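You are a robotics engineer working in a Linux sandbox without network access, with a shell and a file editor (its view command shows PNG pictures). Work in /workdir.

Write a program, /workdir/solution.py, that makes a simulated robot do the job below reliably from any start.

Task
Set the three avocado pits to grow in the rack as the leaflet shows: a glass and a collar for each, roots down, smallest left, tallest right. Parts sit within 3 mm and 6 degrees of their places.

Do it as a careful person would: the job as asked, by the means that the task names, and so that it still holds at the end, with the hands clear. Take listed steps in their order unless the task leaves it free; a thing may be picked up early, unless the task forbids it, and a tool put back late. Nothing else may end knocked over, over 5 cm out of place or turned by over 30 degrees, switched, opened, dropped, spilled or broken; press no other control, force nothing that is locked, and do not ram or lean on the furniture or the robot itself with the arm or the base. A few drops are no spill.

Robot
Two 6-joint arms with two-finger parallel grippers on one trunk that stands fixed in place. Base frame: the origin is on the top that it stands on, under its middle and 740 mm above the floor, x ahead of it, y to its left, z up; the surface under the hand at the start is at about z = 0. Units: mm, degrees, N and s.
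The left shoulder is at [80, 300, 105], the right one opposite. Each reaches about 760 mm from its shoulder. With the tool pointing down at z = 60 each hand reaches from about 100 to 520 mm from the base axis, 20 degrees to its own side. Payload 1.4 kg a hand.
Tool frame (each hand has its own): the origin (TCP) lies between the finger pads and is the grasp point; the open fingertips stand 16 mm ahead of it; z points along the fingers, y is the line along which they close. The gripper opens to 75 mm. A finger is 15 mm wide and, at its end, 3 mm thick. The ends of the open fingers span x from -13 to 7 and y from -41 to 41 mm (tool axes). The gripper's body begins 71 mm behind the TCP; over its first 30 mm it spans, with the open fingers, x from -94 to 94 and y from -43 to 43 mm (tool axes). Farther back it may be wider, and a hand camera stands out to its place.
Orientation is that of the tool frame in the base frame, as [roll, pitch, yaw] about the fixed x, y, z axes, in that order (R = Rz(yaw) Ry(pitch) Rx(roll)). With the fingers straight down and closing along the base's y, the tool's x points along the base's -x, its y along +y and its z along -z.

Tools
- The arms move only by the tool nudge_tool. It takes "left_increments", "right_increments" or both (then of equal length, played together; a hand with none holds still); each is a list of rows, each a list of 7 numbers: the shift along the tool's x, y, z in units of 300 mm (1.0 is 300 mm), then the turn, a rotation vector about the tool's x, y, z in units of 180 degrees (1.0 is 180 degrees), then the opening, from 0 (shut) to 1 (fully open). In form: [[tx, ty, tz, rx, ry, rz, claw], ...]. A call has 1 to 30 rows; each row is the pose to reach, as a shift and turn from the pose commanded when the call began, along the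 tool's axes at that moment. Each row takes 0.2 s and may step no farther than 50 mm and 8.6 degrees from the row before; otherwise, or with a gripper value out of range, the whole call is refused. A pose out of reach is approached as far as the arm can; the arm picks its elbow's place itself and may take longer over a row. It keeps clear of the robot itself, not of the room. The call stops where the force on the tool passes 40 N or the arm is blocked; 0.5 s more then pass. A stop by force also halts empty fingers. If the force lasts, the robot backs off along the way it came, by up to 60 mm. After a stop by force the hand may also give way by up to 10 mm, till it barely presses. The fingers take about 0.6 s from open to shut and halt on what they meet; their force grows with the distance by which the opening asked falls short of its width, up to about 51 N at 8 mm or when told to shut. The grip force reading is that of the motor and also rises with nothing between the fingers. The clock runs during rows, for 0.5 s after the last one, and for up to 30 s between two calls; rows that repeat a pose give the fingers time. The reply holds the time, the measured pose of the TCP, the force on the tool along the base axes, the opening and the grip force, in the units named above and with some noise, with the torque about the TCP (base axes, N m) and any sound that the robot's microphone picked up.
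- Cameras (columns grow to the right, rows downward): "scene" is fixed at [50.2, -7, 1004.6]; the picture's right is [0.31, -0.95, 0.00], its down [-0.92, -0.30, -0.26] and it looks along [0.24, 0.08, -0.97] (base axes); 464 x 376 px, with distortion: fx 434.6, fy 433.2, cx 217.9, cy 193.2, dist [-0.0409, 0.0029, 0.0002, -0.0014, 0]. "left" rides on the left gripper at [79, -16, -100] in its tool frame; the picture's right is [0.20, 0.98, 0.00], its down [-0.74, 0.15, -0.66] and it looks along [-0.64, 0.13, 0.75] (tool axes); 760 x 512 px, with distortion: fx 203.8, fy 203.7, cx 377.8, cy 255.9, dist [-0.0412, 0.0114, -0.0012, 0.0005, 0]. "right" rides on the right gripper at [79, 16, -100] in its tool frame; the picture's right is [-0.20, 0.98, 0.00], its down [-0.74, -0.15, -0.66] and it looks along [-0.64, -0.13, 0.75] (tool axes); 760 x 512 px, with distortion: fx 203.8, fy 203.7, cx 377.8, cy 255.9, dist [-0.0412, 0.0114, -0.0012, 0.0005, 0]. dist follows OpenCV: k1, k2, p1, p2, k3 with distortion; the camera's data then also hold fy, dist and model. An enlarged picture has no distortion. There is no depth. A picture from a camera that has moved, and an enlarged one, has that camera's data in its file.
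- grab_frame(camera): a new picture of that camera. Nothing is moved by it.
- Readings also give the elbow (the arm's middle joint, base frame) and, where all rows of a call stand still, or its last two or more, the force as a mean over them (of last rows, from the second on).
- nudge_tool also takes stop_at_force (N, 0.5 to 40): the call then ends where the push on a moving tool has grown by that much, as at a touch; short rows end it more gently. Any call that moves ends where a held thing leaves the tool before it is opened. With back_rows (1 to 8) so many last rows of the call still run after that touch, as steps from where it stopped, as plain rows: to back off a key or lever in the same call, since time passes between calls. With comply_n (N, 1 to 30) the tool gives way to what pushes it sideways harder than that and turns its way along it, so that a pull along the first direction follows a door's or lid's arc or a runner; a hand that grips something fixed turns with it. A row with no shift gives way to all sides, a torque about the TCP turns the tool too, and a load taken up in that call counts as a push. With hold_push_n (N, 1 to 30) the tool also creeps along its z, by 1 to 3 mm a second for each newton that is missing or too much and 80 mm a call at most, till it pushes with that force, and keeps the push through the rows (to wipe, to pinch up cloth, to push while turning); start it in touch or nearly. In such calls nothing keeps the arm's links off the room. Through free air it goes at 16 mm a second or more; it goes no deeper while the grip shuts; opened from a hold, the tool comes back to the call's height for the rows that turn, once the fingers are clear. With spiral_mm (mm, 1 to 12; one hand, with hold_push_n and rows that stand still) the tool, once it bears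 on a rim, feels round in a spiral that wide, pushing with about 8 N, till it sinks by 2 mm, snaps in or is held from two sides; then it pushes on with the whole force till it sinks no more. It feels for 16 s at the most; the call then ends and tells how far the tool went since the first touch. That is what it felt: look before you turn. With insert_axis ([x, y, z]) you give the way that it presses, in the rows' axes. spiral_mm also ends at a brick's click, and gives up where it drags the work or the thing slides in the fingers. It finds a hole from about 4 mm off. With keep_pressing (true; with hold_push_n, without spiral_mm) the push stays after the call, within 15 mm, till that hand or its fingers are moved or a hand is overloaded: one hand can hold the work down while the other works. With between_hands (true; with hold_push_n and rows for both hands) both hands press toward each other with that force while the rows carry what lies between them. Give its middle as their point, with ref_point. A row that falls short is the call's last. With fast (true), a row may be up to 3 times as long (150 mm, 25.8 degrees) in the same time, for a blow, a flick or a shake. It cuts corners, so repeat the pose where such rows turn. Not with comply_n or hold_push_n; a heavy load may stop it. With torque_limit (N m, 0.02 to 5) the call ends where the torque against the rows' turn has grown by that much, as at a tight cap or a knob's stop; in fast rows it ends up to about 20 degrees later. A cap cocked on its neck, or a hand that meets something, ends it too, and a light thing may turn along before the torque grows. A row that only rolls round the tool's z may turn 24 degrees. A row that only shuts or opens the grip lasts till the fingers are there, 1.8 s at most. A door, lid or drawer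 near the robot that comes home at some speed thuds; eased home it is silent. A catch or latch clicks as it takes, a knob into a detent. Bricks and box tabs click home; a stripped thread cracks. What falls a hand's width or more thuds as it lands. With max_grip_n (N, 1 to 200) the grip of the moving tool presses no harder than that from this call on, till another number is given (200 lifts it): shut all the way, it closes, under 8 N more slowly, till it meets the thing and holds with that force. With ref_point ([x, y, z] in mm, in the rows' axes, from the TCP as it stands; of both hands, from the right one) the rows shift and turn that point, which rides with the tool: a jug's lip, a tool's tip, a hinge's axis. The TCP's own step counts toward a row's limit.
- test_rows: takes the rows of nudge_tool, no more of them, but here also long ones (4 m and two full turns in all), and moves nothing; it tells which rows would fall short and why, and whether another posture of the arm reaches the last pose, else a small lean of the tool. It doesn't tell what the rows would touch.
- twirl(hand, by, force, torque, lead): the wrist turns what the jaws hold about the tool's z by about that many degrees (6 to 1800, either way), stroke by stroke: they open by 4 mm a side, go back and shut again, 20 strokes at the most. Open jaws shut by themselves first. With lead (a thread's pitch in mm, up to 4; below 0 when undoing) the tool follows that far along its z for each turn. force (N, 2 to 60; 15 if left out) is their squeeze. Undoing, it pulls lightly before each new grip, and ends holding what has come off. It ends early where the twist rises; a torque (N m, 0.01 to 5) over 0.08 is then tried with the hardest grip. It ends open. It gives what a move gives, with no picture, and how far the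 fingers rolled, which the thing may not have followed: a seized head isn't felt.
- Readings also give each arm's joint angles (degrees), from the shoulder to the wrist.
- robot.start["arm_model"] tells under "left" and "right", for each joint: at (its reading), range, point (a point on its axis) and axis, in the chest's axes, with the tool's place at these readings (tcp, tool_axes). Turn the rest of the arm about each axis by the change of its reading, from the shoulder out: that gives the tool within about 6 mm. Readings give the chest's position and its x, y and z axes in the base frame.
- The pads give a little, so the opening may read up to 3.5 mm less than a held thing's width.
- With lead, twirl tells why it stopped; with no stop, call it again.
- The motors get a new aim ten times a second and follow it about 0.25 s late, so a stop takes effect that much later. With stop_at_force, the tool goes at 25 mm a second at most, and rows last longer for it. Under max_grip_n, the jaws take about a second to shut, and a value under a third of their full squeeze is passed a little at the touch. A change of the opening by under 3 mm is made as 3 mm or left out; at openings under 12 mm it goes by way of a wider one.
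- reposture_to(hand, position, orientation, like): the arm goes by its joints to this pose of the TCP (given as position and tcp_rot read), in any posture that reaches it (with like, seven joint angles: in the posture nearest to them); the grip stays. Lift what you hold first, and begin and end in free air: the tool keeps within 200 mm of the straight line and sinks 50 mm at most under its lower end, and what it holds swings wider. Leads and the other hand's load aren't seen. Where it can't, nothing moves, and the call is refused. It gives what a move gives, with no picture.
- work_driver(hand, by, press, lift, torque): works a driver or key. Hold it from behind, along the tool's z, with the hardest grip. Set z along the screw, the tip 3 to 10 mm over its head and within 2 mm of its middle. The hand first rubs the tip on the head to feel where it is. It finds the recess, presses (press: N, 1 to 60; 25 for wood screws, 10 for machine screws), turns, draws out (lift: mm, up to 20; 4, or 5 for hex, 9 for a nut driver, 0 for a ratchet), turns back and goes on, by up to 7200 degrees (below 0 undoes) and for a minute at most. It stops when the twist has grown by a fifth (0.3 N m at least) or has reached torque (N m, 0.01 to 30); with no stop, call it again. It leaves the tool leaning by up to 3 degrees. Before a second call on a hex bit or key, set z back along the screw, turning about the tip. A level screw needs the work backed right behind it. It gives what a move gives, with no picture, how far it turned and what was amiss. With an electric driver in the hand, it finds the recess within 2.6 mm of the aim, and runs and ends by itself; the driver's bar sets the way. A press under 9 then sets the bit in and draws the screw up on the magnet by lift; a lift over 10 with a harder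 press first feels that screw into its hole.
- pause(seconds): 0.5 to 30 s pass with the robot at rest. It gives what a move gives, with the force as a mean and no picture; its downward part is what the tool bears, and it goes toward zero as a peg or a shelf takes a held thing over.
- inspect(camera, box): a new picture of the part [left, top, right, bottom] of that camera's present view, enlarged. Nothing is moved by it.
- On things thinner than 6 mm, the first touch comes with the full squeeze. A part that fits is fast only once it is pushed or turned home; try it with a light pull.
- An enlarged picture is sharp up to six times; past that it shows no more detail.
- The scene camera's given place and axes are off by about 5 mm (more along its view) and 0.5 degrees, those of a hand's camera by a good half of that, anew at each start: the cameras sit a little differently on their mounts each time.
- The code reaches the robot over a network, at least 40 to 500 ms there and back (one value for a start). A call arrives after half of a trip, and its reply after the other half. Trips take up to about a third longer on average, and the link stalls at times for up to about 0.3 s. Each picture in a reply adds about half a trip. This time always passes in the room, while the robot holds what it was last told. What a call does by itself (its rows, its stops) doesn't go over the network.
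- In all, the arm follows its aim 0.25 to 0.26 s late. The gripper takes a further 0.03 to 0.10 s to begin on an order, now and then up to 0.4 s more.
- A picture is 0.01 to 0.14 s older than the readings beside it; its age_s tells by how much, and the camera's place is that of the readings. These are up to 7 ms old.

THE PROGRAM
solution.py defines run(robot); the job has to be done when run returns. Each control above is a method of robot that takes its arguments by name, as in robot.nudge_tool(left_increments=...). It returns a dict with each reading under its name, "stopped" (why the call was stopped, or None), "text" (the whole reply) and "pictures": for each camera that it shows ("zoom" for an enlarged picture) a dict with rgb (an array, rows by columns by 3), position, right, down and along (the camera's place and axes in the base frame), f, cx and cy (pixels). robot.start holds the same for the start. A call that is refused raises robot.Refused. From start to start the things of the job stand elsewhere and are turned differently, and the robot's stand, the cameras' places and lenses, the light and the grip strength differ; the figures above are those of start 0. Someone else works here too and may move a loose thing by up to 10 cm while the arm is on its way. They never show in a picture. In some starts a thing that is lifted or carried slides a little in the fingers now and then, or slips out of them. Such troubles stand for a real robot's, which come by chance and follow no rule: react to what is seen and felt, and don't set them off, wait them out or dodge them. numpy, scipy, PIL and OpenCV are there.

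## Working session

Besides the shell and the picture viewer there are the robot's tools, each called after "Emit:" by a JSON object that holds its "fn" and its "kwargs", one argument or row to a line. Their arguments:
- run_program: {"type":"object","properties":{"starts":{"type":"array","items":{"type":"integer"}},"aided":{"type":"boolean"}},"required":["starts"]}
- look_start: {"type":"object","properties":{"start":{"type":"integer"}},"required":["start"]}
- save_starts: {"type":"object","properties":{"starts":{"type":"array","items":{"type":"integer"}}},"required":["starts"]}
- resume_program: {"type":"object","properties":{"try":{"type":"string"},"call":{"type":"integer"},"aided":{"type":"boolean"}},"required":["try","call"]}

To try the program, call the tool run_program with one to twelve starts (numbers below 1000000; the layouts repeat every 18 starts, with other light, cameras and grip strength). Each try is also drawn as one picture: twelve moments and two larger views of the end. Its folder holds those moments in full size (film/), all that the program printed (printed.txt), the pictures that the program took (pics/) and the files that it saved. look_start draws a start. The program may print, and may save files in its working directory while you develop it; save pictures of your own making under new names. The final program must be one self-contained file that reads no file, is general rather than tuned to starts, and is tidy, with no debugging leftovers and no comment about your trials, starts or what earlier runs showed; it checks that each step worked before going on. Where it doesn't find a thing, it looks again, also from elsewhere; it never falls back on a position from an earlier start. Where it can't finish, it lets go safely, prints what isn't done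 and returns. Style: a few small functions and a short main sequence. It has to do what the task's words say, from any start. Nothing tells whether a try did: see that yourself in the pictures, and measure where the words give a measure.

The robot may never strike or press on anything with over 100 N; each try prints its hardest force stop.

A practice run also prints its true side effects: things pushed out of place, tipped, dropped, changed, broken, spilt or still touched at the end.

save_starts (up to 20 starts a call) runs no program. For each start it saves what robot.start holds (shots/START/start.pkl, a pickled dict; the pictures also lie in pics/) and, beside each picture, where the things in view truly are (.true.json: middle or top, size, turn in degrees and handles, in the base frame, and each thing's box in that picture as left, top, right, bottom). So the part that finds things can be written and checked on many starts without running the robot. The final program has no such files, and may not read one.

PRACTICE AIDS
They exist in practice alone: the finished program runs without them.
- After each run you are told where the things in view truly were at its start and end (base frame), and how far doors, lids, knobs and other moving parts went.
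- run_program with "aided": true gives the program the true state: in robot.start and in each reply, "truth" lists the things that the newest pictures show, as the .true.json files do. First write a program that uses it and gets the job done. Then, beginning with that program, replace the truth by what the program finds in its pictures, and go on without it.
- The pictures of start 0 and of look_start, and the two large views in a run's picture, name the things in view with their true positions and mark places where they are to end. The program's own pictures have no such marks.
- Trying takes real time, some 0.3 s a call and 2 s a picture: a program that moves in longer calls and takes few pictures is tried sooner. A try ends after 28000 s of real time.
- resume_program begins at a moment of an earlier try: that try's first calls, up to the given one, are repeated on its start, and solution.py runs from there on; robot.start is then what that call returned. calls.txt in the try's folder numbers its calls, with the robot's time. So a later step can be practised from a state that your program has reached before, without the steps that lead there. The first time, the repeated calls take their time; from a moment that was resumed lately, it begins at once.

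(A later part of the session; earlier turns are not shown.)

```bash
cd /workdir; cat src/50_cell.py; cat src/80_job.py; cat dev/var.py; cat dev/again.py; wc -l src/*.py
```

```text
# --------------------------------------------------------------------- the cell

# grips: tool poses in the part's frame, the best first. offers: grips that leave room
# for the other hand's. width, force: the gap and the squeeze when it is held. seat:
# the height of its place in the rack. depth: how far it goes in from where it enters.
Kind = namedtuple("Kind", "name shape grips offers width force seat depth")


def grips_at(height, leans, contact=(0, 0, 0)):
    """Tool poses that bring a point between the pads to this height on a part's axis."""
    return list(slide(Z, height) @ turn(Y, 180 - np.array(leans)) @ inverse(shift(contact)))


def pit_kind(name, root_end, stem_end, leafy=False):
    spare = grips_at(2, [-90, 105, -75, -105, 120, -60, -120, 135], (0.5, 0, 11))
    askew = [grip @ turn(Z, angle) for grip in spare[:5] for angle in (-25, 25)]
    grips = grips_at(0.5, [75, 82, 67, 90, 60], (7, 0, 10)) + spare + askew
    return Kind(name, pit_shape(root_end, stem_end, leafy), grips, [], 36, 15, 129, -4 - root_end)


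def kinds_in_order():
    """The kind of part for each step of the leaflet."""
    grips = (grips_at(85, [30, 40, 20, 10, 0]) + grips_at(81, [50, 60, 70, 78], (0, 0, 4))
             + grips_at(60, [55, 45, 65], (0, 0, 6)))
    offers = (grips_at(40, [-90, 110, -110, 130, -130, -70], (0, 0, 6))
              + grips_at(28, [90, 75, -50], (0, 0, 6)) + grips_at(58, [-90, -110, 120], (0, 0, 6))
              + grips_at(5, [180, 160, -160]))
    glass = Kind("glass", glass_shape(), grips, offers, 40, 30, RACK_FLOOR, RACK_TOP - RACK_FLOOR)
    grips = grips_at(18, [16, 24, 8, 0, 32, 40], (-2, 0, 4))
    offers = grips_at(17.5, [180, 160, -160, 135, -135, 110, -110, -90], (0.5, 0, 12))
    collar = Kind("collar", collar_shape(), grips, offers, 54, 30, 101, 9)
    return [glass] * 3 + [collar] * 3 + [
        pit_kind("split pit", -44, 25.8), pit_kind("budding pit", -60, 47.8),
        pit_kind("leafy pit", -79, 71.5, leafy=True)]


class Part(Thing):
    def __init__(self, estimate, kind):
        super().__init__(estimate, kind.name, kind.shape)
        self.kind, self.is_pit, self.taken_from = kind, kind.shape.colour == SEED, None


BEARINGS = around(1, 0)[::3]
PATIENCE = 7


class Cell:
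    """The robot, and all that is known about the things around it.

    placed: the part for each step that is done. heading: the way along the rack from left
    to right. extent: for each bearing, how far out the job's things have been seen.
    setbacks: how many there have been since a step was last done. bumps: the tool poses
    in which a hand was held up since then.
    """

    def __init__(self, robot):
        self.robot, self.estimate = robot, Estimate()
        self.random = np.random.default_rng(0)
        self.arms = [Arm(self.estimate, name, robot.start) for name in ("left", "right")]
        self.scene = Camera(self.estimate, "scene", robot.start)
        self.rack = Thing(self.estimate, "rack", rack_shape())
        self.leaflet = Thing(self.estimate, "leaflet", leaflet_shape())
        self.parts = [Part(self.estimate, kind) for kind in kinds_in_order()]
        self.placed, self.heading, self.setbacks, self.bumps = {}, None, 0, []
        self.extent = np.full(len(BEARINGS), -1000.0)

    def other(self, arm):
        return self.arms[arm is self.arms[0]]

    def things(self, but=None):
        return [thing for thing in [self.rack, self.leaflet] + self.parts
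                if thing.known and thing is not but]

    def lost(self):
        return [thing for thing in [self.rack] + self.parts if not thing.known]

    def seeking(self):
        return bool(self.lost()) and self.setbacks <= PATIENCE

    def lose(self, thing):
        if any(arm.held is thing for arm in self.arms):
            return
        for part in self.parts:
            if part.is_pit and part.carrier is thing:
                self.lose(part)
        thing.forget()
        self.bumps = []
        self.placed = {step: part for step, part in self.placed.items() if part is not thing}

    def open_steps(self):
        return [step for step in range(len(self.parts)) if step not in self.placed]

    def place(self, step):
        """Where the part of this step belongs."""
        along = HOLE_PITCH * (step % 3 - 1)
        return self.rack.pose() @ shift((along, 0, self.parts[step].kind.seat))

    def bearer(self, step):
        """What centres the part of this step: a pit's collar, or else the rack."""
        return self.placed.get(step - 3, self.rack) if self.parts[step].is_pit else self.rack


# ----------------------------------------------------------------- keeping clear

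LOST_HEIGHT, CLUTTER_HEIGHT, BARE_AROUND, OPEN_AROUND = 130, 50, 45, 180
PARKED = np.array([0, -20, 58, 66, 90, 0])


def trunk_distance(points):
    """Distance to the trunk, and to the room around the plates that the arms stand on."""
    trunk = length(points[..., :2]) - np.where(points[..., Z] < 130, 55, 30)
    return np.minimum(trunk, box_distance(np.abs(points), (60, 300, 0), (36, 100, 32)) - 18)


def unknown_distance(cell, points):
    """Distance to what may be around the job's area: low clutter, and walls farther off."""
    out = points @ BEARINGS.T
    clutter = np.maximum(points[..., Z] - CLUTTER_HEIGHT, BARE_AROUND + (cell.extent - out).min(-1))
    spanned = np.max([cell.extent] + [BEARINGS @ arm.foot[:3, 3] for arm in cell.arms], 0)
    ahead_and_aside = [0, 4, 12]
    return np.minimum(clutter, OPEN_AROUND + (spanned - out)[..., ahead_and_aside].min(-1))


def lost_distance(cell, arm, points):
    """Distance to where a lost thing may be: on the table, or on the rack if the arm isn't."""
    def over_rack(points):
        from_rack = moved(inverse(cell.rack.pose()), points)
        return box_distance(from_rack, (0, 0, 100), (130, 45, LOST_HEIGHT))

    centres, radii = arm.balls(arm.joints, arm.felt_gap)
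    off_rack = cell.rack.known and np.all(over_rack(centres) > radii)
    return np.minimum(points[..., Z] - LOST_HEIGHT, over_rack(points) if off_rack else np.inf)


def room_around(cell, points, but=None):
    return np.min([points[..., Z], trunk_distance(points), unknown_distance(cell, points)]
                  + [thing.distance(points) for thing in cell.things(but)], 0)


def clearances(cell, arm, joints, gap, part=None):
    """Room around each sphere of the arm and its load, at these joint readings.

    With a part given, it is the room for handling that part with the other arm parked.
    """
    centres, radii = arm.balls(joints, gap)
    upper, hand = len(np.vstack(LINK_BALLS[:2])), len(np.vstack(LINK_BALLS))
    if arm.held and not part:
        pose = arm.links(joints)[-1] @ inverse(arm.pose()) @ arm.held.pose()
        centres = np.concatenate([centres, moved(pose, arm.held.shape.balls[:, :3])], -2)
        radii = np.r_[radii, arm.held.shape.balls[:, 3]]
    other = cell.other(arm)
    apart = ball_distance(centres, *other.balls(PARKED if part else other.joints, FULL_GAP))
    room = np.minimum(room_around(cell, centres, part or arm.held), apart - (40 if part else 15))
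    own = ball_distance(centres[..., hand:, :], centres[..., :upper, :], radii[:upper])
    room[..., hand:] = np.minimum(room[..., hand:], own - 15)
    if cell.seeking():
        lost = lost_distance(cell, arm, centres[..., upper:, :])
        room[..., upper:] = np.minimum(room[..., upper:], lost)
    return (room - radii)[..., len(LINK_BALLS[0]):]


def subdivided(corners, count):
    return np.vstack([corners[0]] + [np.linspace(start, end, count + 1)[1:]
                                     for start, end in zip(corners, corners[1:])])


def is_clear(cell, arm, corners, distance):
    """Whether a path keeps this distance, or gains it where its ends have less."""
    joints = subdivided(corners, 12)
    if joint_margin(joints).min() < min(2, joint_margin(joints[0])):
        return False
    room = clearances(cell, arm, joints, arm.felt_gap)
    way = np.r_[0, np.cumsum(length(np.diff(joints, axis=0)))][:, None]
    wanted = np.minimum(room[0] + way / 2, room[-1] + (way[-1] - way) / 2) - 3
    return np.all(room >= np.minimum(wanted, distance))


def route(cell, arm, goal):
    """Corners of a free path to these joint readings: straight, or bent at random."""
    straight = arm.joints + np.outer([0, 0.15, 0.85, 1], goal - arm.joints)
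    for distance, size in product((25, 12), np.linspace(0, 40, 300)):
        bends = size * (cell.random.normal(size=6) + 0.4 * cell.random.normal(size=(2, 6)))
        corners = straight + np.pad(bends * (0.5, 1, 1, 1, 0.7, 0.5), ((1, 1), (0, 0)))
        if is_clear(cell, arm, corners, distance):
            return corners
    raise Blocked(f"no free path for the {arm.name} arm")


# ----------------------------------------------------------------------- moving

def send(cell, arm, readings, shut_rows=0, **options):
    """Move through these tool readings in one call; tells why it stopped early.

    The fingers go to the arm's gap, after staying shut for so many rows.
    """
    twists = twist_between(arm.reading, np.array(readings)) / spread(300, 180)
    rows = np.c_[twists, (np.arange(len(twists)) >= shut_rows) * arm.gap / FULL_GAP].tolist()
    try:
        reply = cell.robot.nudge_tool(**{arm.name + "_increments": rows}, **options)
    except cell.robot.Refused as refusal:
        raise Setback(f"a move was refused: {refusal}") from refusal
    arm.read(reply)
    return reply["stopped"] or next((key for key in reply if "out of reach" in key), None)


def give_way(cell, arm, reason):
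    """End a move that gets no farther, and note the pose so that later plans avoid it."""
    cell.bumps.append(arm.pose())
    raise Setback(f"the {arm.name} arm fell short: {reason}")


def follow(cell, arm, corners, pace):
    """Move along a path in joint space at about this many mm a row."""
    joints = subdivided(corners, 200)
    readings = arm.reading_at(joints)
    steps = twist_between(readings[:-1], readings[1:])
    rows = np.r_[0, np.cumsum(np.maximum(length(steps[:, :3]) / pace, length(steps[:, 3:]) / 6))]
    marks = np.linspace(0, rows[-1], int(rows[-1]) + 2)[1:]
    chosen = np.r_[np.searchsorted(rows, marks), -1]
    for part in np.array_split(chosen, len(chosen) // 30 + 1):
        stopped = send(cell, arm, readings[part])
        if stopped or length(twist_between(arm.reading, readings[part[-1]])) > 25:
            give_way(cell, arm, stopped or "it didn't follow")


def glide(cell, arm, tool, pace=15):
    """Move the tool straight to this pose."""
    start = arm.pose()
    line = start @ from_twist(np.outer(np.linspace(0, 1, 6), twist_between(start, tool)))
    joints = arm.solve(line[1:])
    if joint_margin(joints).min() < -1:
        raise Setback(f"a pose is out of the {arm.name} arm's reach")
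    follow(cell, arm, np.vstack([arm.joints, joints]), pace)


def settle(cell, arm, tool, tolerance, point=(0, 0, 0)):
    """Glide until a point that rides on the tool is this near to where it belongs.

    Each move ends a little at random, so a small tolerance takes many.
    """
    shortfall, free_force = np.zeros(3), arm.force
    for attempt in range(25):
        if length((moved(arm.pose(), [point]) - moved(tool, [point])) / tolerance)[0] < 1:
            return
        aim = arm.pose() @ from_twist(twist_between(arm.pose(), tool) * (0.7 if attempt else 1))
        glide(cell, arm, aim)
        shortfall += (aim - arm.pose())[:3, 3]
        if length(shortfall) > 10 or length(arm.force - free_force) > 15:
            give_way(cell, arm, "something is in the way")


def travel(cell, arm, joints):
    follow(cell, arm, route(cell, arm, joints), 30)


def park(cell, arm):
    if length(arm.joints - PARKED) > 5:
        travel(cell, arm, PARKED)


def set_fingers(cell, arm, gap, **options):
    arm.gap = gap
    send(cell, arm, [arm.reading] * 5, **options)


# --------------------------------------------------------------- choosing grips

AZIMUTHS = turn(Z, np.arange(0, 360, 10))
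STANDOFF, HOVER, LIFT = 65, 30, 60
MEETING_POINT = (330, 0, 280)

# grip: the tool pose in the part's frame. rest: where it is put down on its way, if it is.
Plan = namedtuple("Plan", "cost arm part grip rest", defaults=[None])


def stance_costs(cell, arm, part, tools):
    """How tight it is to pass through all these tool poses; inf where it can't be done.

    Till the part is in the fingers something is kept in reserve, but less after setbacks.
    """
    joints = arm.solve(np.array(tools))
    margin, reserve = joint_margin(joints).min(0), 0 if arm.held else 3 / (1 + cell.setbacks)
    able, costs = margin > 1 + 2 * reserve, np.full(margin.shape, np.inf)
    for bump in cell.bumps:
        able &= (np.abs(tools - bump) > (0.3, 0.3, 0.3, 12)).any((-1, -2)).all(0)
    room = clearances(cell, arm, joints[:, able], open_gap(part), part).min(0)
    tightness = np.exp(-room / 10).sum(-1) + 6 * np.exp(-room.min(-1) / 2.5)
    strain = 40 / margin[able] + (joints[0, able, 0] / 45) ** 2
    costs[able] = np.where(room.min(-1) > reserve - 3, tightness + strain, np.inf)
    return costs


def open_gap(part):
    return part.kind.width + 14


def backed_off(tool):
    return slide(Z, 15) @ tool @ slide(Z, -55)


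def picking_costs(cell, arm, part, tools):
    passed = [tools @ slide(Z, -short) for short in np.linspace(0, STANDOFF, 5)]
    return stance_costs(cell, arm, part, passed + [slide(Z, LIFT) @ tools])


def lifting_costs(cell, arm, part, start, grips):
    """The picking costs of those grips from which the part's weight doesn't twist it."""
    levers = (start @ grips - start @ slide(Z, part.shape.middle))[..., :2, 3]
    return np.where(length(levers) < 22, picking_costs(cell, arm, part, start @ grips), np.inf)


def placing_costs(cell, arm, part, tools):
    passed = [slide(Z, height) @ tools for height in (0, part.kind.depth + HOVER)]
    return stance_costs(cell, arm, part, passed + [backed_off(tools)])


def cheapest(plans):
    return min(plans, key=lambda plan: plan.cost)


def plan_move(cell, part, start, end=None):
    """The best way to take a part from one pose to another, turned any way about its axis.

    Without an end it is taken for the other hand. After setbacks, chance has a say, so that
    other ways get tried.
    """
    plans = []
    for arm in cell.arms:
        grips = AZIMUTHS[:, None] @ (part.kind.offers if end is None else part.kind.grips)
        picking = lifting_costs(cell, arm, part, start, grips)
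        costs = picking.min(0) + 0.7 * np.arange(len(grips[0]))
        if end is not None:
            costs += placing_costs(cell, arm, part, end @ grips).min(0)
        costs += cell.random.uniform(0, 2 * cell.setbacks, len(costs))
        best = np.argmin(costs)
        plans.append(Plan(costs[best], arm, part, grips[np.argmin(picking[:, best]), best]))
    return cheapest(plans)


def free_rests(cell, part):
    """Poses, in random order, in which a part can be left clear of the other things."""
< truncated lines 342-355 >
...t):
    """The frame for a part's grips; a pit in its collar is taken as if it stood upright."""
    return shift(part.pose()[:3, 3]) if part.is_pit and part.carrier else part.pose()


def plan_step(cell, step):
    """How to bring a part to its place or, failing that, to where it can be retaken."""
    kind, place = cell.parts[step].kind, cell.place(step)
    parts = [part for part in cell.parts if part.kind is kind and part not in cell.placed.values()]
    parts = [part for part in parts if part.carrier] or parts
    plan = cheapest(plan_move(cell, part, grip_frame(part), place) for part in parts)
    if plan.cost == np.inf:
        plan = cheapest([plan] + [plan_relay(cell, part, rest, place) for part in parts
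                                  for rest in islice(free_rests(cell, part), 30)])
    if plan.cost == np.inf and kind.offers:
        plan = cheapest(plan_move(cell, part, grip_frame(part)) for part in parts)
    if plan.cost == np.inf:
        cell.lose(plan.part)
        raise Setback(f"no grip takes the {kind.name} to its place")
    return plan


def plan_meeting(cell, giver, place):
    """A posture in which an arm offers its part to the other hand, and that hand's grip.

    The grip is one that suits the place or else one of the best for the table.
    """
    taker, part, postures = cell.other(giver), giver.held, random_postures(cell)
    grips = AZIMUTHS[:, None] @ part.kind.grips[:6]
    tools = giver.links(postures)[-1]
    poses = tools @ inverse(giver.pose()) @ part.pose()
    near = np.argsort(length(poses[:, :3, 3] - MEETING_POINT))[:300]
    costs = np.array([picking_costs(cell, taker, part, pose @ grips) for pose in poses[near]])
    costs += picking_costs(cell, giver, part, tools[near])[:, None, None]
    costs += np.minimum(placing_costs(cell, taker, part, place @ grips).min(0), range(30, 90, 10))
    for index, row in zip(near, costs):
        able = row < np.inf
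        centres, radii = taker.balls(taker.solve(poses[index] @ grips[able]), open_gap(part))
        apart = ball_distance(centres, *giver.balls(postures[index], open_gap(part))) - radii
        row[able] += np.where(apart.min(-1) > 8, 3 * np.exp(-apart / 15).sum(-1), np.inf)
    if costs.min() == np.inf:
        raise Setback(f"the other hand can't take the {part.name}")
    best = np.unravel_index(np.argmin(costs), costs.shape)
    return postures[near[best[0]]], grips[best[1:]]


# ---------------------------------------------------------- picking and placing

IN_HAND, SEATED, BEDDED = np.array([2, 1, 2, 3, 4, 3]), spread(1, 2), spread(0.2, 4)
PRESSES = np.array([4, 4, 4, 0, 0])


def take_hold(cell, arm, part, grip):
    """Look, close in, look again and grip the part."""
    arm.gap = open_gap(part)
    travel(cell, arm, arm.solve(grip_frame(part) @ grip @ slide(Z, -STANDOFF)))
    keep_track(cell)
    for short, tolerance in ((35, 3), (6, 1.5)):
        if not (look(cell, arm.camera, [part])[0] or look_all_round(cell, [part])[0]):
            cell.lose(part)
            raise Setback(f"the {part.name} isn't where it was")
        if part.shape.colour == GLASS and part.last_seen is not None and not part.carrier:
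            check_ends(cell, arm.camera, part)
        tool = grip_frame(part) @ grip @ slide(Z, -short)
        joints = arm.solve(tool)
        if joint_margin(joints) < -1 or clearances(cell, arm, joints, arm.gap, part).min() < -4:
            give_way(cell, arm, f"there is no room to take the {part.name} as planned")
        settle(cell, arm, tool, tolerance)
    settle(cell, arm, grip_frame(part) @ grip, 1)
    set_fingers(cell, arm, 0, max_grip_n=part.kind.force)
    check_hold(cell, arm, part)
    off_centre = (inverse(arm.pose()) @ grip_frame(part) @ grip)[Y, 3]
    part.put(shift(-off_centre * arm.pose()[:3, Y]) @ part.pose(), IN_HAND, arm)
    arm.held = part


def pick(cell, arm, part, grip):
    lift = part.kind.depth + HOVER if part.carrier else LIFT
    park(cell, cell.other(arm))
    take_hold(cell, arm, part, grip)
    part.taken_from = part.pose()
    glide(cell, arm, slide(Z, lift) @ arm.pose())
    check_hold(cell, arm)
    look_all_round(cell, [part])


def hand_over(cell, giver, place):
    """Pass the held part to the other hand."""
    taker, part = cell.other(giver), giver.held
    posture, grip = plan_meeting(cell, giver, place)
    travel(cell, giver, posture)
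    check_hold(cell, giver)
    take_hold(cell, taker, part, grip)
    giver.held = None
    set_fingers(cell, giver, open_gap(part))
    glide(cell, giver, giver.pose() @ slide(Z, -STANDOFF))
    park(cell, giver)
    check_hold(cell, taker)
    look_all_round(cell, [part])


def check_hold(cell, arm, part=None):
    part = part or arm.held
    if part and abs(arm.felt_gap - part.kind.width + 1) > 6:
        arm.held = None
        cell.lose(part)
        raise Setback(f"the {part.name} isn't in the fingers")


def tool_for(arm, pose, height=0):
    """The tool pose that brings the held part so high over this pose."""
    return slide(Z, height) @ pose @ inverse(arm.held.pose()) @ arm.pose()


def held_costs(cell, arm, pose):
    """How tight it is to bring the held part to this pose, for each turn about its axis."""
    return placing_costs(cell, arm, arm.held, tool_for(arm, pose @ AZIMUTHS, 2))


def carry_over(cell, arm, pose):
    """Carry the held part over a pose; tells how it is turned about its axis there."""
    costs = held_costs(cell, arm, pose)
    if costs.min() == np.inf:
        raise Blocked(f"the {arm.held.name} can't be placed as it is held")
    azimuth = AZIMUTHS[np.argmin(costs)]
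    travel(cell, arm, arm.solve(tool_for(arm, pose @ azimuth, arm.held.kind.depth + HOVER)))
    check_hold(cell, arm)
    return azimuth


def watch_from_side(cell, arm, seated):
    """Bring the other arm's camera to where it sees across the fingers that place a part."""
    other, part = cell.other(arm), arm.held
    points = moved(slide(Z, -HOVER) @ part.pose(), part.shape.balls[:, :3])
    across = unit(seated[:3, Y] * (1, 1, 0))
    across *= np.sign(across @ (other.foot - seated)[:3, 3])
    eye = points.mean(0) + 250 * across + (0, 0, 100)
    go_and_face(cell, other, points, eye, arm.solve(np.array([seated, backed_off(seated)])))


def put_in(cell, arm, step):
    """Carry the held part over its place, line it up by sight, lower it and let it go."""
    part, kind = arm.held, arm.held.kind
    under = cell.bearer(step)
    azimuth = carry_over(cell, arm, cell.place(step))

    def seat():
        pose = cell.place(step)
        if part.is_pit:
            pose[:2, 3] = moved(under.pose(), [(0, 0, 15)])[0, :2]
        return pose @ azimuth

    def line_up(height, tolerance, reach):
        """Hold the part so high over its seat, truest at this reach below its origin."""
        check_hold(cell, arm)
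        if not all(look_all_round(cell, [under, part])):
            keep_track(cell)
            raise Setback(f"the {part.name} and the {under.name} don't show as expected")
        point = moved(inverse(arm.pose()) @ part.pose(), [(0, 0, -reach)])[0]
        settle(cell, arm, tool_for(arm, seat(), height), (tolerance, tolerance, 1.5), point)

    watch_from_side(cell, arm, tool_for(arm, seat()))
    if under is not cell.rack:
        look_all_round(cell, [cell.rack])
    line_up(kind.depth + 8, 1.5, 0)
    if part.is_pit:
        line_up(kind.depth + 3, 1.2, kind.depth)
        lower(cell, arm, tool_for(arm, seat(), 10))
        line_up(4, 0.5, 0)
        bed_in(cell, arm, under, seat())
    else:
        line_up(kind.depth + 3, 0.5, 0)
        lower(cell, arm, tool_for(arm, seat(), 2))
        let_go(cell, arm, seat(), SEATED, under)


def bed_in(cell, arm, collar, seat):
    """Touch a pit into the collar's cone, which centres it, or else it rolls askew.

    The fingers open in the same move, so that the arm bears on the glass for a moment only.
    """
    over_rim = moved(inverse(collar.pose()) @ tool_for(arm, seat), [FINGERTIP])[0, Z] - COLLAR_TOP
    tools = tool_for(arm, seat, max(0, 1.5 - over_rim) - PRESSES)
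    arm.gap = open_gap(arm.held)
    send(cell, arm, arm.reading_at(arm.solve(tools)), shut_rows=np.count_nonzero(PRESSES) - 1)
    cell.estimate.loosen(collar.block, level_spread(0.7, 0))
    let_go(cell, arm, seat, BEDDED, collar)


def put_down(cell, arm, rest):
    """Leave the held part on the table."""
    rest = rest @ carry_over(cell, arm, rest)
    look_all_round(cell, [arm.held])
    lower(cell, arm, tool_for(arm, rest, 1))
    let_go(cell, arm, rest, ON_TABLE)


def lower(cell, arm, tool):
    """Go down slowly, and come back up if something is in the way."""
    start = arm.pose()
    way = twist_between(start, tool)
    shares = np.linspace(0, 1, min(int(length(way) / 4), 28) + 2)[1:]
    line = start @ from_twist(np.outer(shares, way))
    send(cell, arm, arm.reading_at(arm.solve(line)), stop_at_force=18)
    check_hold(cell, arm)
    if arm.pose()[Z, 3] - tool[Z, 3] > 4.5:
        glide(cell, arm, slide(Z, HOVER) @ start)
        raise Setback(f"the {arm.held.name} doesn't go in")


def let_go(cell, arm, pose, freedom, carrier=None):
    part, arm.held = arm.held, None
    part.put(pose, freedom, carrier)
    set_fingers(cell, arm, open_gap(part))
    glide(cell, arm, backed_off(arm.pose()))


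def sits_in_place(cell, part, step):
    """Whether a part is seen to sit in its place; in doubt, look from elsewhere."""
    points = moved(cell.place(step), part.shape.balls[:, :3]) + (0, 0, 30)
    for arm in (None, *cell.arms):
        if arm:
            go_and_face(cell, arm, points, viewpoint(arm, points.mean(0), 215, 68))
        seen = look_all_round(cell, [cell.bearer(step), part])[1]
        error = inverse(cell.place(step)) @ part.pose()
        doubt = np.sqrt(cell.estimate.covariance.diagonal()[part.block[3:5]].sum())
        if seen and length(error[:3, 3]) < 2.5 and tilt(error) + doubt < 5:
            return True
    if not seen:
        cell.lose(part)
    return False


# ---------------------------------------------------------------------- the job

def bring_part(cell, step):
    """Bring a part to this step's place and tell which, or bring one a stage nearer."""
    for arm in cell.arms:
        if arm.held:
            park(cell, cell.other(arm))
            part = arm.held
            break
    else:
        _, arm, part, grip, rest = plan_step(cell, step)
        pick(cell, arm, part, grip)
        if rest is not None:
            put_down(cell, arm, rest)
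            return None
    if part.kind.offers and held_costs(cell, arm, cell.place(step)).min() == np.inf:
        hand_over(cell, arm, cell.place(step))
        arm = cell.other(arm)
    put_in(cell, arm, step)
    return part


def do_step(cell, step):
    there = [part for part in cell.parts if part.kind is cell.parts[step].kind
             and length((part.pose() - cell.place(step))[:3, 3]) < 2.3 and tilt(part.pose()) < 3.5]
    part = there[0] if there else bring_part(cell, step)
    if part:
        if not sits_in_place(cell, part, step):
            raise Setback(f"the {part.name} doesn't sit in its place")
        cell.placed[step], cell.setbacks, cell.bumps = part, 0, []


def empty_hand(cell, arm):
    """Leave what the hand holds on the table, open it and raise it."""
    with suppress(Setback):
        check_hold(cell, arm)
    if arm.held and not cell.seeking():
        rests = [*islice(free_rests(cell, arm.held), 100), arm.held.taken_from]
        costs = [held_costs(cell, arm, rest).min() for rest in rests[:-1]] + [1e6]
        put_down(cell, arm, rests[np.argmin(costs)])
    if not arm.held and not arm.gap:
        set_fingers(cell, arm, FULL_GAP)
    for _ in range(int((165 - arm.pose()[Z, 3]) / 30)):
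        glide(cell, arm, slide(Z, 30) @ arm.pose())


def withdraw(cell):
    """Leave both hands empty and parked, as far as that can be done."""
    for _, action, arm in product(range(2), (empty_hand, park), cell.arms):
        with suppress(Setback):
            action(cell, arm)


def review(cell):
    """Stand back from the rack, and make sure that all is still in its place."""
    withdraw(cell)
    points = np.array([part.pose()[:3, 3] for part in cell.parts])
    for arm in cell.arms:
        go_and_face(cell, arm, points, viewpoint(arm, points.mean(0), 380, 40))
    keep_track(cell)


def run(robot):
    cell = Cell(robot)
    for _ in range(50):
        try:
            find_all(cell)
            do_step(cell, cell.open_steps()[0])
            if not cell.open_steps():
                review(cell)
        except Setback as setback:
            print(f"Setback: {setback}.")
            cell.setbacks += 1
            withdraw(cell)
        if not cell.open_steps() or cell.setbacks > PATIENCE:
            break
    missing = [cell.parts[step].name for step in cell.open_steps()]
    print("Not in place: " + ", ".join(missing) if missing else "All parts are in place.")
_VAR = [[4,4,4,0,0],[6.5,6.5,6.5,0,0],[6.5,6.5,0,0],[5,5,5,5,0,0]]; _TIMES = 5
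# re-seat each pit several times and log the tilt
_bed_in = bed_in; _REL = {}; _K = [0]
def bed_in(cell, arm, carrier, pose):
    global PRESSES
    p = arm.held; V = globals().get('_VAR') or [PRESSES]; _K[0] += 1; PRESSES = np.array(V[_K[0] % len(V)]); _REL['v'] = '/'.join('%g' % x for x in PRESSES)
    if p.is_pit and carrier:
        y = unit(arm.pose()[:3, Y] * (1, 1, 0)); A = np.array([np.cross(y, (0, 0, 1)), y])
        P = p.pose(); _REL.update(A=A, off=A @ (P - pose)[:3, 3], h=(P - pose)[2, 3], t=np.degrees(A @ P[:3, Z]), c=moved(carrier.pose(), [(0, 0, 15)])[0], lean=180 - tilt(arm.pose()), arm=arm.name[0])
    _bed_in(cell, arm, carrier, pose)
_sits2 = sits_in_place
def sits_in_place(cell, part, step):
    r = _sits2(cell, part, step)
    if part.is_pit and part.known and _REL:
        t = [t['tilt'] for t in cell.robot.truth or [] if part.name.split()[0] in t['name']] or [-1]
        if t == [-1] and cell.robot.truth is not None: t = [t['tilt'] for t in cell.robot.r.grab_frame(camera='left')['truth'] if part.name.split()[0] in t['name']] or [-1]
        A = _REL['A']; d = np.sqrt(cell.estimate.covariance.diagonal()[part.block[3:5]].sum())
        v = np.r_[_REL['lean'], _REL['h'], _REL['off'], _REL['t'], np.degrees(A @ part.pose()[:3, Z]), A @ (moved(cell.bearer(step).pose(), [(0, 0, 15)])[0] - _REL['c']), d, t[0], r]
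        log('DROP #%d' % _N[0], _REL['v'], part.name[:4], ' '.join('%.2f' % x for x in v)); _REL.clear()
    return r
_do_step2 = do_step; _AGAIN = {}
def do_step(cell, step):
    while step >= 6 and _AGAIN.get(step, 0) < globals().get('_TIMES', 4):
        _AGAIN[step] = _AGAIN.get(step, 0) + 1
        part = bring_part(cell, step)
        if not part: return
        sits_in_place(cell, part, step); find_all(cell)
    _do_step2(cell, step)
   30 src/00_head.py
   61 src/10_pose.py
  198 src/20_shape.py
  249 src/30_arm.py
  192 src/40_pic.py
  265 src/50_cell.py
  161 src/60_look.py
  263 src/70_find.py
  400 src/80_job.py
 1819 total
```

```bash
cd /workdir/dev; cat ds.py; python3 ds.py '049*' v | head -90
```

```text
import glob,sys,numpy as np
np.set_printoptions(precision=2,suppress=True,linewidth=160)
R=[]
for d in sorted(x for a in sys.argv[1].split(',') for x in glob.glob('/workdir/runs/'+a)):
    for l in open(d+'/log.txt'):
        if 'DROP #' in l: w=l.split('DROP #')[1].split(); R.append((d.split('start')[-1],w[0],w[1],w[2],np.array(w[3:],float)))
V=np.array([r[4] for r in R]); N=np.array([r[2] for r in R]); S=np.array([r[0] for r in R])
# lean h offx offy tx ty fx fy cx cy doubt truth ok
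est=np.hypot(V[:,6],V[:,7]); print(len(V),'ok',V[:,12].mean(),'truth hist',np.bincount(V[:,11].astype(int)+1)[1:],'est-truth',(est-V[:,11])[V[:,11]>=0].mean(),(est-V[:,11])[V[:,11]>=0].std(),'doubt',V[:,10].mean())
print('accepted truth hist',np.bincount(V[V[:,12]>0,11].astype(int)+1)[1:])
for n in sorted(set(N)): m=N==n; print(n,m.sum(),'mean',V[m].mean(0),'\n         sd  ',V[m].std(0))
if len(sys.argv)>2:
    for s in dict.fromkeys(S):
        for n in sorted(set(N)): m=(N==n)&(S==s); print(s,n,' '.join('(%4.1f %4.1f|%d)'%(v[6],v[7],v[11]) for v in V[m]))
66 ok 0.8939393939393939 truth hist [ 3 18 26 10  3  2  0  1  0  0  3] est-truth 0.016752867632996646 0.6496939175026707 doubt 0.9471212121212123
accepted truth hist [ 3 18 26 10  2]
4/4/4/0/0 13 mean [71.24  3.97  0.02  0.03 -0.02 -0.1  -1.86  0.55 -0.11  0.08  0.81  2.46  0.85] 
         sd   [4.31 0.44 0.24 0.29 0.14 0.14 1.74 1.55 0.47 0.32 0.53 1.65 0.36]
5/5/5/5/0/0 15 mean [75.01  3.88  0.05 -0.04 -0.03 -0.09 -1.99  0.97 -0.04 -0.06  0.92  2.6   0.93] 
         sd   [4.67 0.46 0.28 0.21 0.21 0.19 1.84 1.41 0.43 0.54 0.61 2.09 0.25]
6.5/6.5/0/0 19 mean [73.88  3.88  0.06  0.03 -0.01 -0.1  -0.52  0.67 -0.09 -0.03  0.95  1.74  0.89] 
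         sd   [8.17 0.47 0.18 0.15 0.18 0.15 1.32 2.45 0.26 0.26 0.62 2.15 0.31]
6.5/6.5/6.5/0/0 19 mean [75.81  3.88  0.12  0.03  0.08  0.01 -2.52  0.58 -0.01 -0.19  1.06  2.89  0.89] 
         sd   [8.54 0.54 0.18 0.2  0.14 0.15 1.92 1.22 0.42 0.34 0.59 1.97 0.31]
204 4/4/4/0/0 (-3.5  0.1|2) (-0.7  0.3|2) (-6.2 -1.8|7)
204 5/5/5/5/0/0 (-1.0  0.3|1) (-1.5  1.3|3) (-1.8  0.8|3) (-1.4  1.1|2)
204 6.5/6.5/0/0 (-2.0 -0.0|1) (-0.5 -0.8|1) ( 1.5  0.8|2) ( 1.0  0.6|1)
204 6.5/6.5/6.5/0/0 (-1.4 -0.3|2) (-0.9  0.0|1) (-2.3  0.7|3) (-1.5  0.7|2)
205 4/4/4/0/0 (-1.4  1.4|1) (-1.6  1.0|2) (-2.7 -0.9|3) (-1.9  4.8|5)
205 5/5/5/5/0/0 (-3.1  0.2|2) (-0.6 -0.5|2) (-1.9  2.2|2) (-8.3  5.1|10)
205 6.5/6.5/0/0 (-1.3 -0.5|1) (-0.8  2.3|1) (-0.7  0.5|1) ( 3.2  9.7|10) ( 0.3  0.6|0)
205 6.5/6.5/6.5/0/0 (-3.1 -2.2|4) (-9.9  1.7|10) (-2.7  1.4|3) (-1.0 -0.5|1) (-4.5  2.7|5)
206 4/4/4/0/0 ( 1.7  0.3|2) (-1.9  0.6|2) (-1.1  1.1|2)
206 5/5/5/5/0/0 (-0.1  0.7|2) (-0.9  0.8|1) (-2.2  1.5|3)
206 6.5/6.5/0/0 (-2.4  3.4|4) (-1.6  0.3|2) (-0.1 -1.7|2) (-0.8  0.0|1)
206 6.5/6.5/6.5/0/0 (-1.6  1.4|3) (-1.1 -0.3|3) (-1.9  0.4|2) (-2.6  3.1|4)
207 4/4/4/0/0 
207 5/5/5/5/0/0 (-1.4 -0.3|1)
207 6.5/6.5/0/0 (-1.9 -1.5|2)
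207 6.5/6.5/6.5/0/0 (-2.6 -0.3|2)
208 4/4/4/0/0 (-2.7 -1.1|2) (-1.2  1.0|1) (-0.9  0.1|1)
208 5/5/5/5/0/0 (-1.1 -1.3|2) (-1.9  1.6|2) (-2.4  1.2|3)
208 6.5/6.5/0/0 (-1.1 -0.3|1) (-0.5  0.1|0) (-0.2  0.7|1) (-0.4  0.1|0)
208 6.5/6.5/6.5/0/0 (-2.2  0.8|2) (-2.4 -0.3|1) (-1.8  0.3|2) (-2.1 -0.2|2)
209 4/4/4/0/0 
209 5/5/5/5/0/0 
209 6.5/6.5/0/0 (-1.8 -1.6|2)
209 6.5/6.5/6.5/0/0 (-2.3  1.9|3)
```

```bash
cd /workdir; cd dev; python3 br.py | cut -c1-260 | head -90
```

```text
===== ns/022_start14 219
     #213 l glide 3 at [272.6  83.6 137.3] err [-0.6 -0.3  0.5] F [ 0.5 -0.5 -0.1] gap 52.3 
     #217 l glide 2 at [273.2  84.5 131.5] err [-0.1  0.5 -0.4] F [ 2.  -1.  -0.1] gap 52.3 
     #218 l glide 2 at [273.2  84.1 132. ] err [-0.1  0.1  0.2] F [-1.3  0.2 -0.7] gap 52.3 
      #219 {'stopped': 'stopped in row 4 (left hand): the force on the tool passed its limit at 94 N (the readings are from after the stop); the commanded pose
     #219 l put_in 4 at [268.3  73.3 124.4] err [ -4.8 -10.7   6.4] F [-0.6 -0.1 -0.8] gap 38.2 {'stop_at_force': 18}
   216 tall g 305,-68,65 y-154 t0 | tall g 289,6,65 y-93 t0 | sprout 289,7,41 y-78 t0 | pit co 272,83,129 y173 t1 | tall g 273,83,65 y-138 t0
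   226 tall g -8648,5752,-60695 y-136 t4 | tall g 307,-67,65 y-157 t0 | sprout 294,10,41 y-81 t0 | tall g 294,11,65 y-92 t0 | pit co 279,86,101 y57 t116
===== ns/023_start14 24
     #21 l run 3 at [273.5  82.7 120.5] err [ 0.8 -1.1  2.5] F [-0.4  0.3  6.2] gap 52.0 {'stop_at_force': 18}
     #22 l glide 2 at [273.   85.  129.6] err [-0.4  1.1 -2.4] F [ 0.2 -0.5 -1.6] gap 52.0 
     #23 l run 3 at [273.4  83.6 120.4] err [-0.1 -0.4  2.4] F [-0.2 -0.5  4.9] gap 52.0 {'stop_at_force': 18}
      #24 {'stopped': 'stopped in row 2 (left hand): the held thing left the tool; the commanded pose is now the measured one', 'heard': 'crash, thud', 'stoppe
     #24 l glide 2 at [273.7  84.1 130.3] err [ 0.4  0.2 -1.7] F [ 1.6 -1.   1.1] gap 35.0 
===== ns/033_start12 954
     #951 l follow 2 at [251.8  56.5 142. ] err [0.  0.1 0.1] F [-0.1 -0.8  0.6] gap 33.8 
     #952 l follow 4 at [252.8  55.9 138.4] err [ 1.2 -0.4  3.1] F [-0.6  0.8  1.9] gap 33.8 
     #953 l follow 2 at [252.5  55.6 138.4] err [ 0.9 -0.7  1.5] F [0.2 0.2 2.8] gap 33.8 
      #954 {'stopped': 'stopped in row 2 (left hand): the force on the tool passed its limit at 140 N (the readings are from after the stop); the commanded pos
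     #954 l set_fingers 5 at [269.8  40.3 217.9] err [ 15.8 -13.3  80.7] F [-0.7 -0.1  0. ] gap 50.0 
   949 tall g 253,44,65 y-116 t0 | pit co 253,45,113 y-152 t0 | leafy  254,44,150 y121 t0 | sprout 328,22,41 y163 t0 | tall g 328,23,65 y10 t0 | pit co 329,23,113 y-114 t0 | buddin 329,23,123 y65 t2 | pit co 403,-1,113 y27 t0 | tall g 403,-1,65 y-163 t0 | spli
   956 tall g -8651,1747,-60695 y-116 t4 | tall g 322,12,65 y22 t0 | pit co 322,12,113 y-106 t0 | sprout 323,12,41 y168 t0 | buddin 323,13,123 y96 t7 | pit co 398,-5,113 y34 t0 | tall g 398,-5,65 y-157 t0 | split  398,-3,120 y79 t9
===== ns/033_start17 565
     #559 l lower 9 at [275.5  64.3 149.8] err [-0.5  1.1  1.2] F [-0.5 -1.1  0.5] gap 34.8 {'stop_at_force': 18}
     #563 l follow 2 at [276.1  62.7 141.8] err [ 0.  -0.5 -0.9] F [-0.2  0.2 -0.1] gap 34.8 
     #564 l follow 3 at [276.8  62.2 139.1] err [ 0.7 -1.   2.9] F [-0.3 -0.3  1.9] gap 34.8 
      #565 {'heard': 'crash'}
     #565 l follow 2 at [276.2  62.4 139.2] err [ 0.2 -0.8  1.5] F [-2.6  0.4 -1.2] gap 34.8 
   562 tall g 292,-106,65 y-1 t0 | pit co 292,-106,113 y-109 t0 | pit co 287,-29,113 y138 t0 | tall g 287,-29,65 y137 t0 | sprout 287,-28,41 y-86 t0 | split  280,50,130 y7 t1 | tall g 281,49,65 y159 t0 | pit co 281,49,113 y-99 t0
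   568 tall g -8706,1700,-60695 y-2 t7 | pit co 140,-169,267 y96 t63 | sprout 285,-27,41 y-87 t0 | pit co 285,-27,113 y137 t0 | tall g 285,-26,65 y132 t0 | pit co 281,49,113 y-99 t0 | split  281,49,120 y6 t1 | tall g 281,50,65 y158 t0
===== s/043_start200 396
     #393 r glide 2 at [380.  -79.1 139.1] err [ 1.2 -1.1 -0.1] F [-1.4 -0.1  0.4] gap 50.3 
     #394 r glide 2 at [379.6 -77.  138.8] err [ 0.5  1.3 -0.3] F [-1.4 -0.2 -0.7] gap 50.3 
     #395 r glide 2 at [379.1 -77.7 138.7] err [ 0.2 -0.  -0.3] F [ 0.8  0.6 -0.5] gap 50.3 
      #396 {'heard': 'crash, crash'}
     #396 r take_hold 5 at [378.8 -77.2 139.1] err [-0.3  0.5  0.4] F [0.8 0.6 0.4] gap 36.2 {'max_grip_n': 15}
   391 split  376,-70,120 y70 t10 | tall g 377,-70,65 y-13 t0 | pit co 377,-70,113 y-30 t0 | pit co 372,7,113 y-15 t0 | sprout 372,8,41 y94 t0 | tall g 372,8,65 y35 t0 | pit co 366,85,113 y54 t0 | tall g 367,85,65 y-155 t0
   398 tall g -8655,3748,-60695 y31 t7 | pit co -8650,6749,-60728 y-131 t4 | pit co 375,-72,113 y-31 t0 | tall g 376,-72,65 y-9 t0 | split  376,-71,188 y70 t11 | sprout 368,6,41 y96 t0 | pit co 359,84,113 y61 t0 | tall g 359,84,65 y-151 t0
===== s/049_start207 555
     #552 l glide 2 at [230.8 108.7 144.6] err [ 0.7 -0.1  0.5] F [-0.4 -0.2  0.1] gap 35.0 
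     #553 l glide 2 at [230.9 108.7 144.5] err [ 0.5 -0.1  0.3] F [ 0.3 -0.5  0.3] gap 35.0 
     #554 l glide 2 at [230.2 108.6 145.2] err [-0.2 -0.2  1. ] F [ 0.4 -0.2 -0.7] gap 35.0 
      #555 {'stopped': 'stopped in row 5 (left hand): the force on the tool passed its limit at 199 N (the readings are from after the stop); the commanded pos
     #555 l bed_in 5 at [283.7  78.4 281.8] err [ 50.3 -27.  144.6] F [ 2.2 -0.1  0.9] gap 55.1 {'shut_rows': np.int64(2)}
   551 pit co 257,-54,113 y25 t0 | tall g 257,-54,65 y77 t0 | sprout 243,23,41 y-80 t0 | pit co 243,23,113 y-96 t0 | tall g 243,23,65 y18 t0 | pit co 230,99,113 y-76 t0 | tall g 230,100,65 y-159 t0 | split  231,100,129 y74 t1
   558 tall g -8644,1752,-60695 y-159 t8 | pit co -8658,6759,-60739 y42 t85 | pit co 256,-54,113 y35 t0 | tall g 256,-54,65 y85 t0 | sprout 240,23,41 y-79 t0 | tall g 240,23,65 y23 t0 | pit co 241,24,113 y-83 t0 | split  -5,2274,-722 y-120 t90
===== s/049_start209 429
     #426 l glide 2 at [326.8  99.3 139.9] err [ 0.6  1.1 -0.4] F [ 1.2 -0.2 -0.8] gap 50.3 
     #427 l glide 2 at [326.7  97.9 140.9] err [ 0.3 -0.5  0.4] F [-0.5  0.8 -0.7] gap 50.3 
     #428 l glide 2 at [329.3  92.8 138.7] err [ 0.1 -0.2 -0.5] F [-0.1  0.8 -0.8] gap 50.3 
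      #429 {'heard': 'crash, thud'}
     #429 l take_hold 5 at [331.1  93.5 139.7] err [1.8 0.7 1. ] F [ 0.6 -0.5 -0.5] gap 35.5 {'max_grip_n': 15}
   424 tall g 184,28,65 y-134 t0 | pit co 185,28,113 y-17 t0 | sprout 257,57,41 y-159 t0 | tall g 257,57,65 y-171 t0 | pit co 257,58,113 y-164 t0 | tall g 330,85,65 y79 t0 | pit co 331,85,113 y-72 t0 | split  331,85,120 y78 t3
   431 tall g -8648,1753,-60695 y-172 t4 | tall g 187,32,65 y-133 t0 | pit co 187,33,113 y-17 t0 | sprout 259,60,41 y-159 t0 | split  331,85,190 y77 t3 | pit co 332,86,113 y-73 t0 | tall g 332,87,65 y78 t0
```

```bash
cd /workdir; grep -h "DROP #" runs/049_start205/log.txt | cut -c1-200; cat runs/049_start205/printed.txt | tail; ls runs/049_start205 | head -20; cat dev/lg.py
```

```text
 544/ 83/ 411 DROP #340 6.5/6.5/6.5/0/0 spli 83.41 3.38 0.26 0.17 0.17 0.44 -3.06 -2.22 -0.62 -1.00 1.26 4.00 1.00
 598/ 90/ 454 DROP #386 6.5/6.5/0/0 spli 76.50 3.87 -0.13 -0.13 -0.14 0.06 -1.27 -0.49 0.14 0.08 1.72 1.00 1.00
 659/ 97/ 500 DROP #440 5/5/5/5/0/0 spli 74.98 4.77 -0.32 -0.26 -0.16 -0.22 -3.13 0.21 0.51 0.61 1.66 2.00 1.00
 728/105/ 549 DROP #497 4/4/4/0/0 spli 74.17 4.80 0.18 0.34 -0.20 -0.04 -1.41 1.43 0.07 0.08 1.61 1.00 1.00
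 794/114/ 591 DROP #554 6.5/6.5/6.5/0/0 spli 74.49 3.01 -0.05 0.13 -0.12 -0.09 -9.88 1.66 -0.12 -0.01 1.04 10.00 0.00
 854/120/ 635 DROP #602 6.5/6.5/0/0 spli 64.95 3.73 0.13 0.01 0.02 -0.25 -0.78 2.32 0.10 0.01 1.66 1.00 1.00
 970/141/ 728 DROP #667 5/5/5/5/0/0 budd 75.45 3.65 -0.40 -0.14 -0.24 0.10 -0.62 -0.50 0.04 -0.32 0.53 2.00 1.00
1032/147/ 776 DROP #709 4/4/4/0/0 budd 65.86 3.41 -0.26 0.36 0.03 0.04 -1.62 1.04 -1.39 0.62 0.51 2.00 1.00
1090/154/ 821 DROP #746 6.5/6.5/6.5/0/0 budd 64.34 4.47 0.12 0.04 -0.06 0.04 -2.74 1.42 0.20 -0.15 0.50 3.00 1.00
1157/161/ 877 DROP #796 6.5/6.5/0/0 budd 64.14 3.79 0.30 0.12 -0.09 0.27 -0.71 0.47 -0.37 -0.61 0.47 1.00 1.00
1300/184/ 983 DROP #876 5/5/5/5/0/0 leaf 75.61 4.92 -0.18 0.29 -0.50 0.06 -1.87 2.17 0.71 -1.56 0.43 2.00 1.00
1361/190/1028 DROP #915 4/4/4/0/0 leaf 65.42 3.51 -0.29 -0.28 0.01 -0.40 -2.68 -0.89 0.02 -0.08 0.43 3.00 1.00
1422/197/1073 DROP #955 6.5/6.5/6.5/0/0 leaf 64.18 4.47 0.31 -0.24 -0.02 -0.05 -0.97 -0.53 0.24 -0.05 0.39 1.00 1.00
1494/206/1133 DROP #1008 6.5/6.5/0/0 leaf 66.01 3.45 0.26 0.14 -0.15 -0.09 3.22 9.74 -0.61 -0.51 0.27 10.00 0.00
1571/215/1198 DROP #1067 5/5/5/5/0/0 leaf 69.98 4.30 0.23 -0.31 -0.03 -0.02 -8.34 5.11 -0.76 0.20 0.34 10.00 0.00
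1649/224/1265 DROP #1121 4/4/4/0/0 leaf 60.33 4.11 0.41 -0.02 -0.15 -0.10 -1.95 4.85 -0.04 -0.02 0.36 5.00 0.00
1728/234/1335 DROP #1173 6.5/6.5/6.5/0/0 leaf 62.58 3.98 0.13 0.12 0.22 0.07 -4.46 2.70 0.08 0.04 0.32 5.00 0.00
1791/241/1387 DROP #1213 6.5/6.5/0/0 leaf 56.44 4.31 -0.05 0.01 -0.07 -0.31 0.27 0.61 -0.04 -0.33 0.37 0.00 1.00
Setback: the leafy pit doesn't sit in its place.
Setback: the leafy pit doesn't sit in its place.
Setback: the leafy pit doesn't sit in its place.
All parts are in place.
calls.txt
film
film.png
log.txt
ov
pics
printed.txt
solution.py
st
"""lg.py glob regex [from to]: compact log view"""
import sys,re,glob
for d in sorted(glob.glob('/workdir/runs/'+sys.argv[1])):
    print('==',d.split('/')[-1]);n=0
    for l in open(d+'/log.txt'):
        m=re.search(r'#(\d+)',l);n=int(m[1]) if m else n
        if len(sys.argv)>3 and not int(sys.argv[3])<=n<=int(sys.argv[4]): continue
        if re.search(sys.argv[2],l):
            l=re.sub(r'^ *\d+/ *\d+/ *\d+ +','',l.rstrip());l=re.sub(r"'|share |est-true |,","",l);l=re.sub(r'off \[[^]]*\]','',l);l=re.sub(r' +',' ',l).replace('[ ','[').replace(' ]',']');print(l[:200])
```

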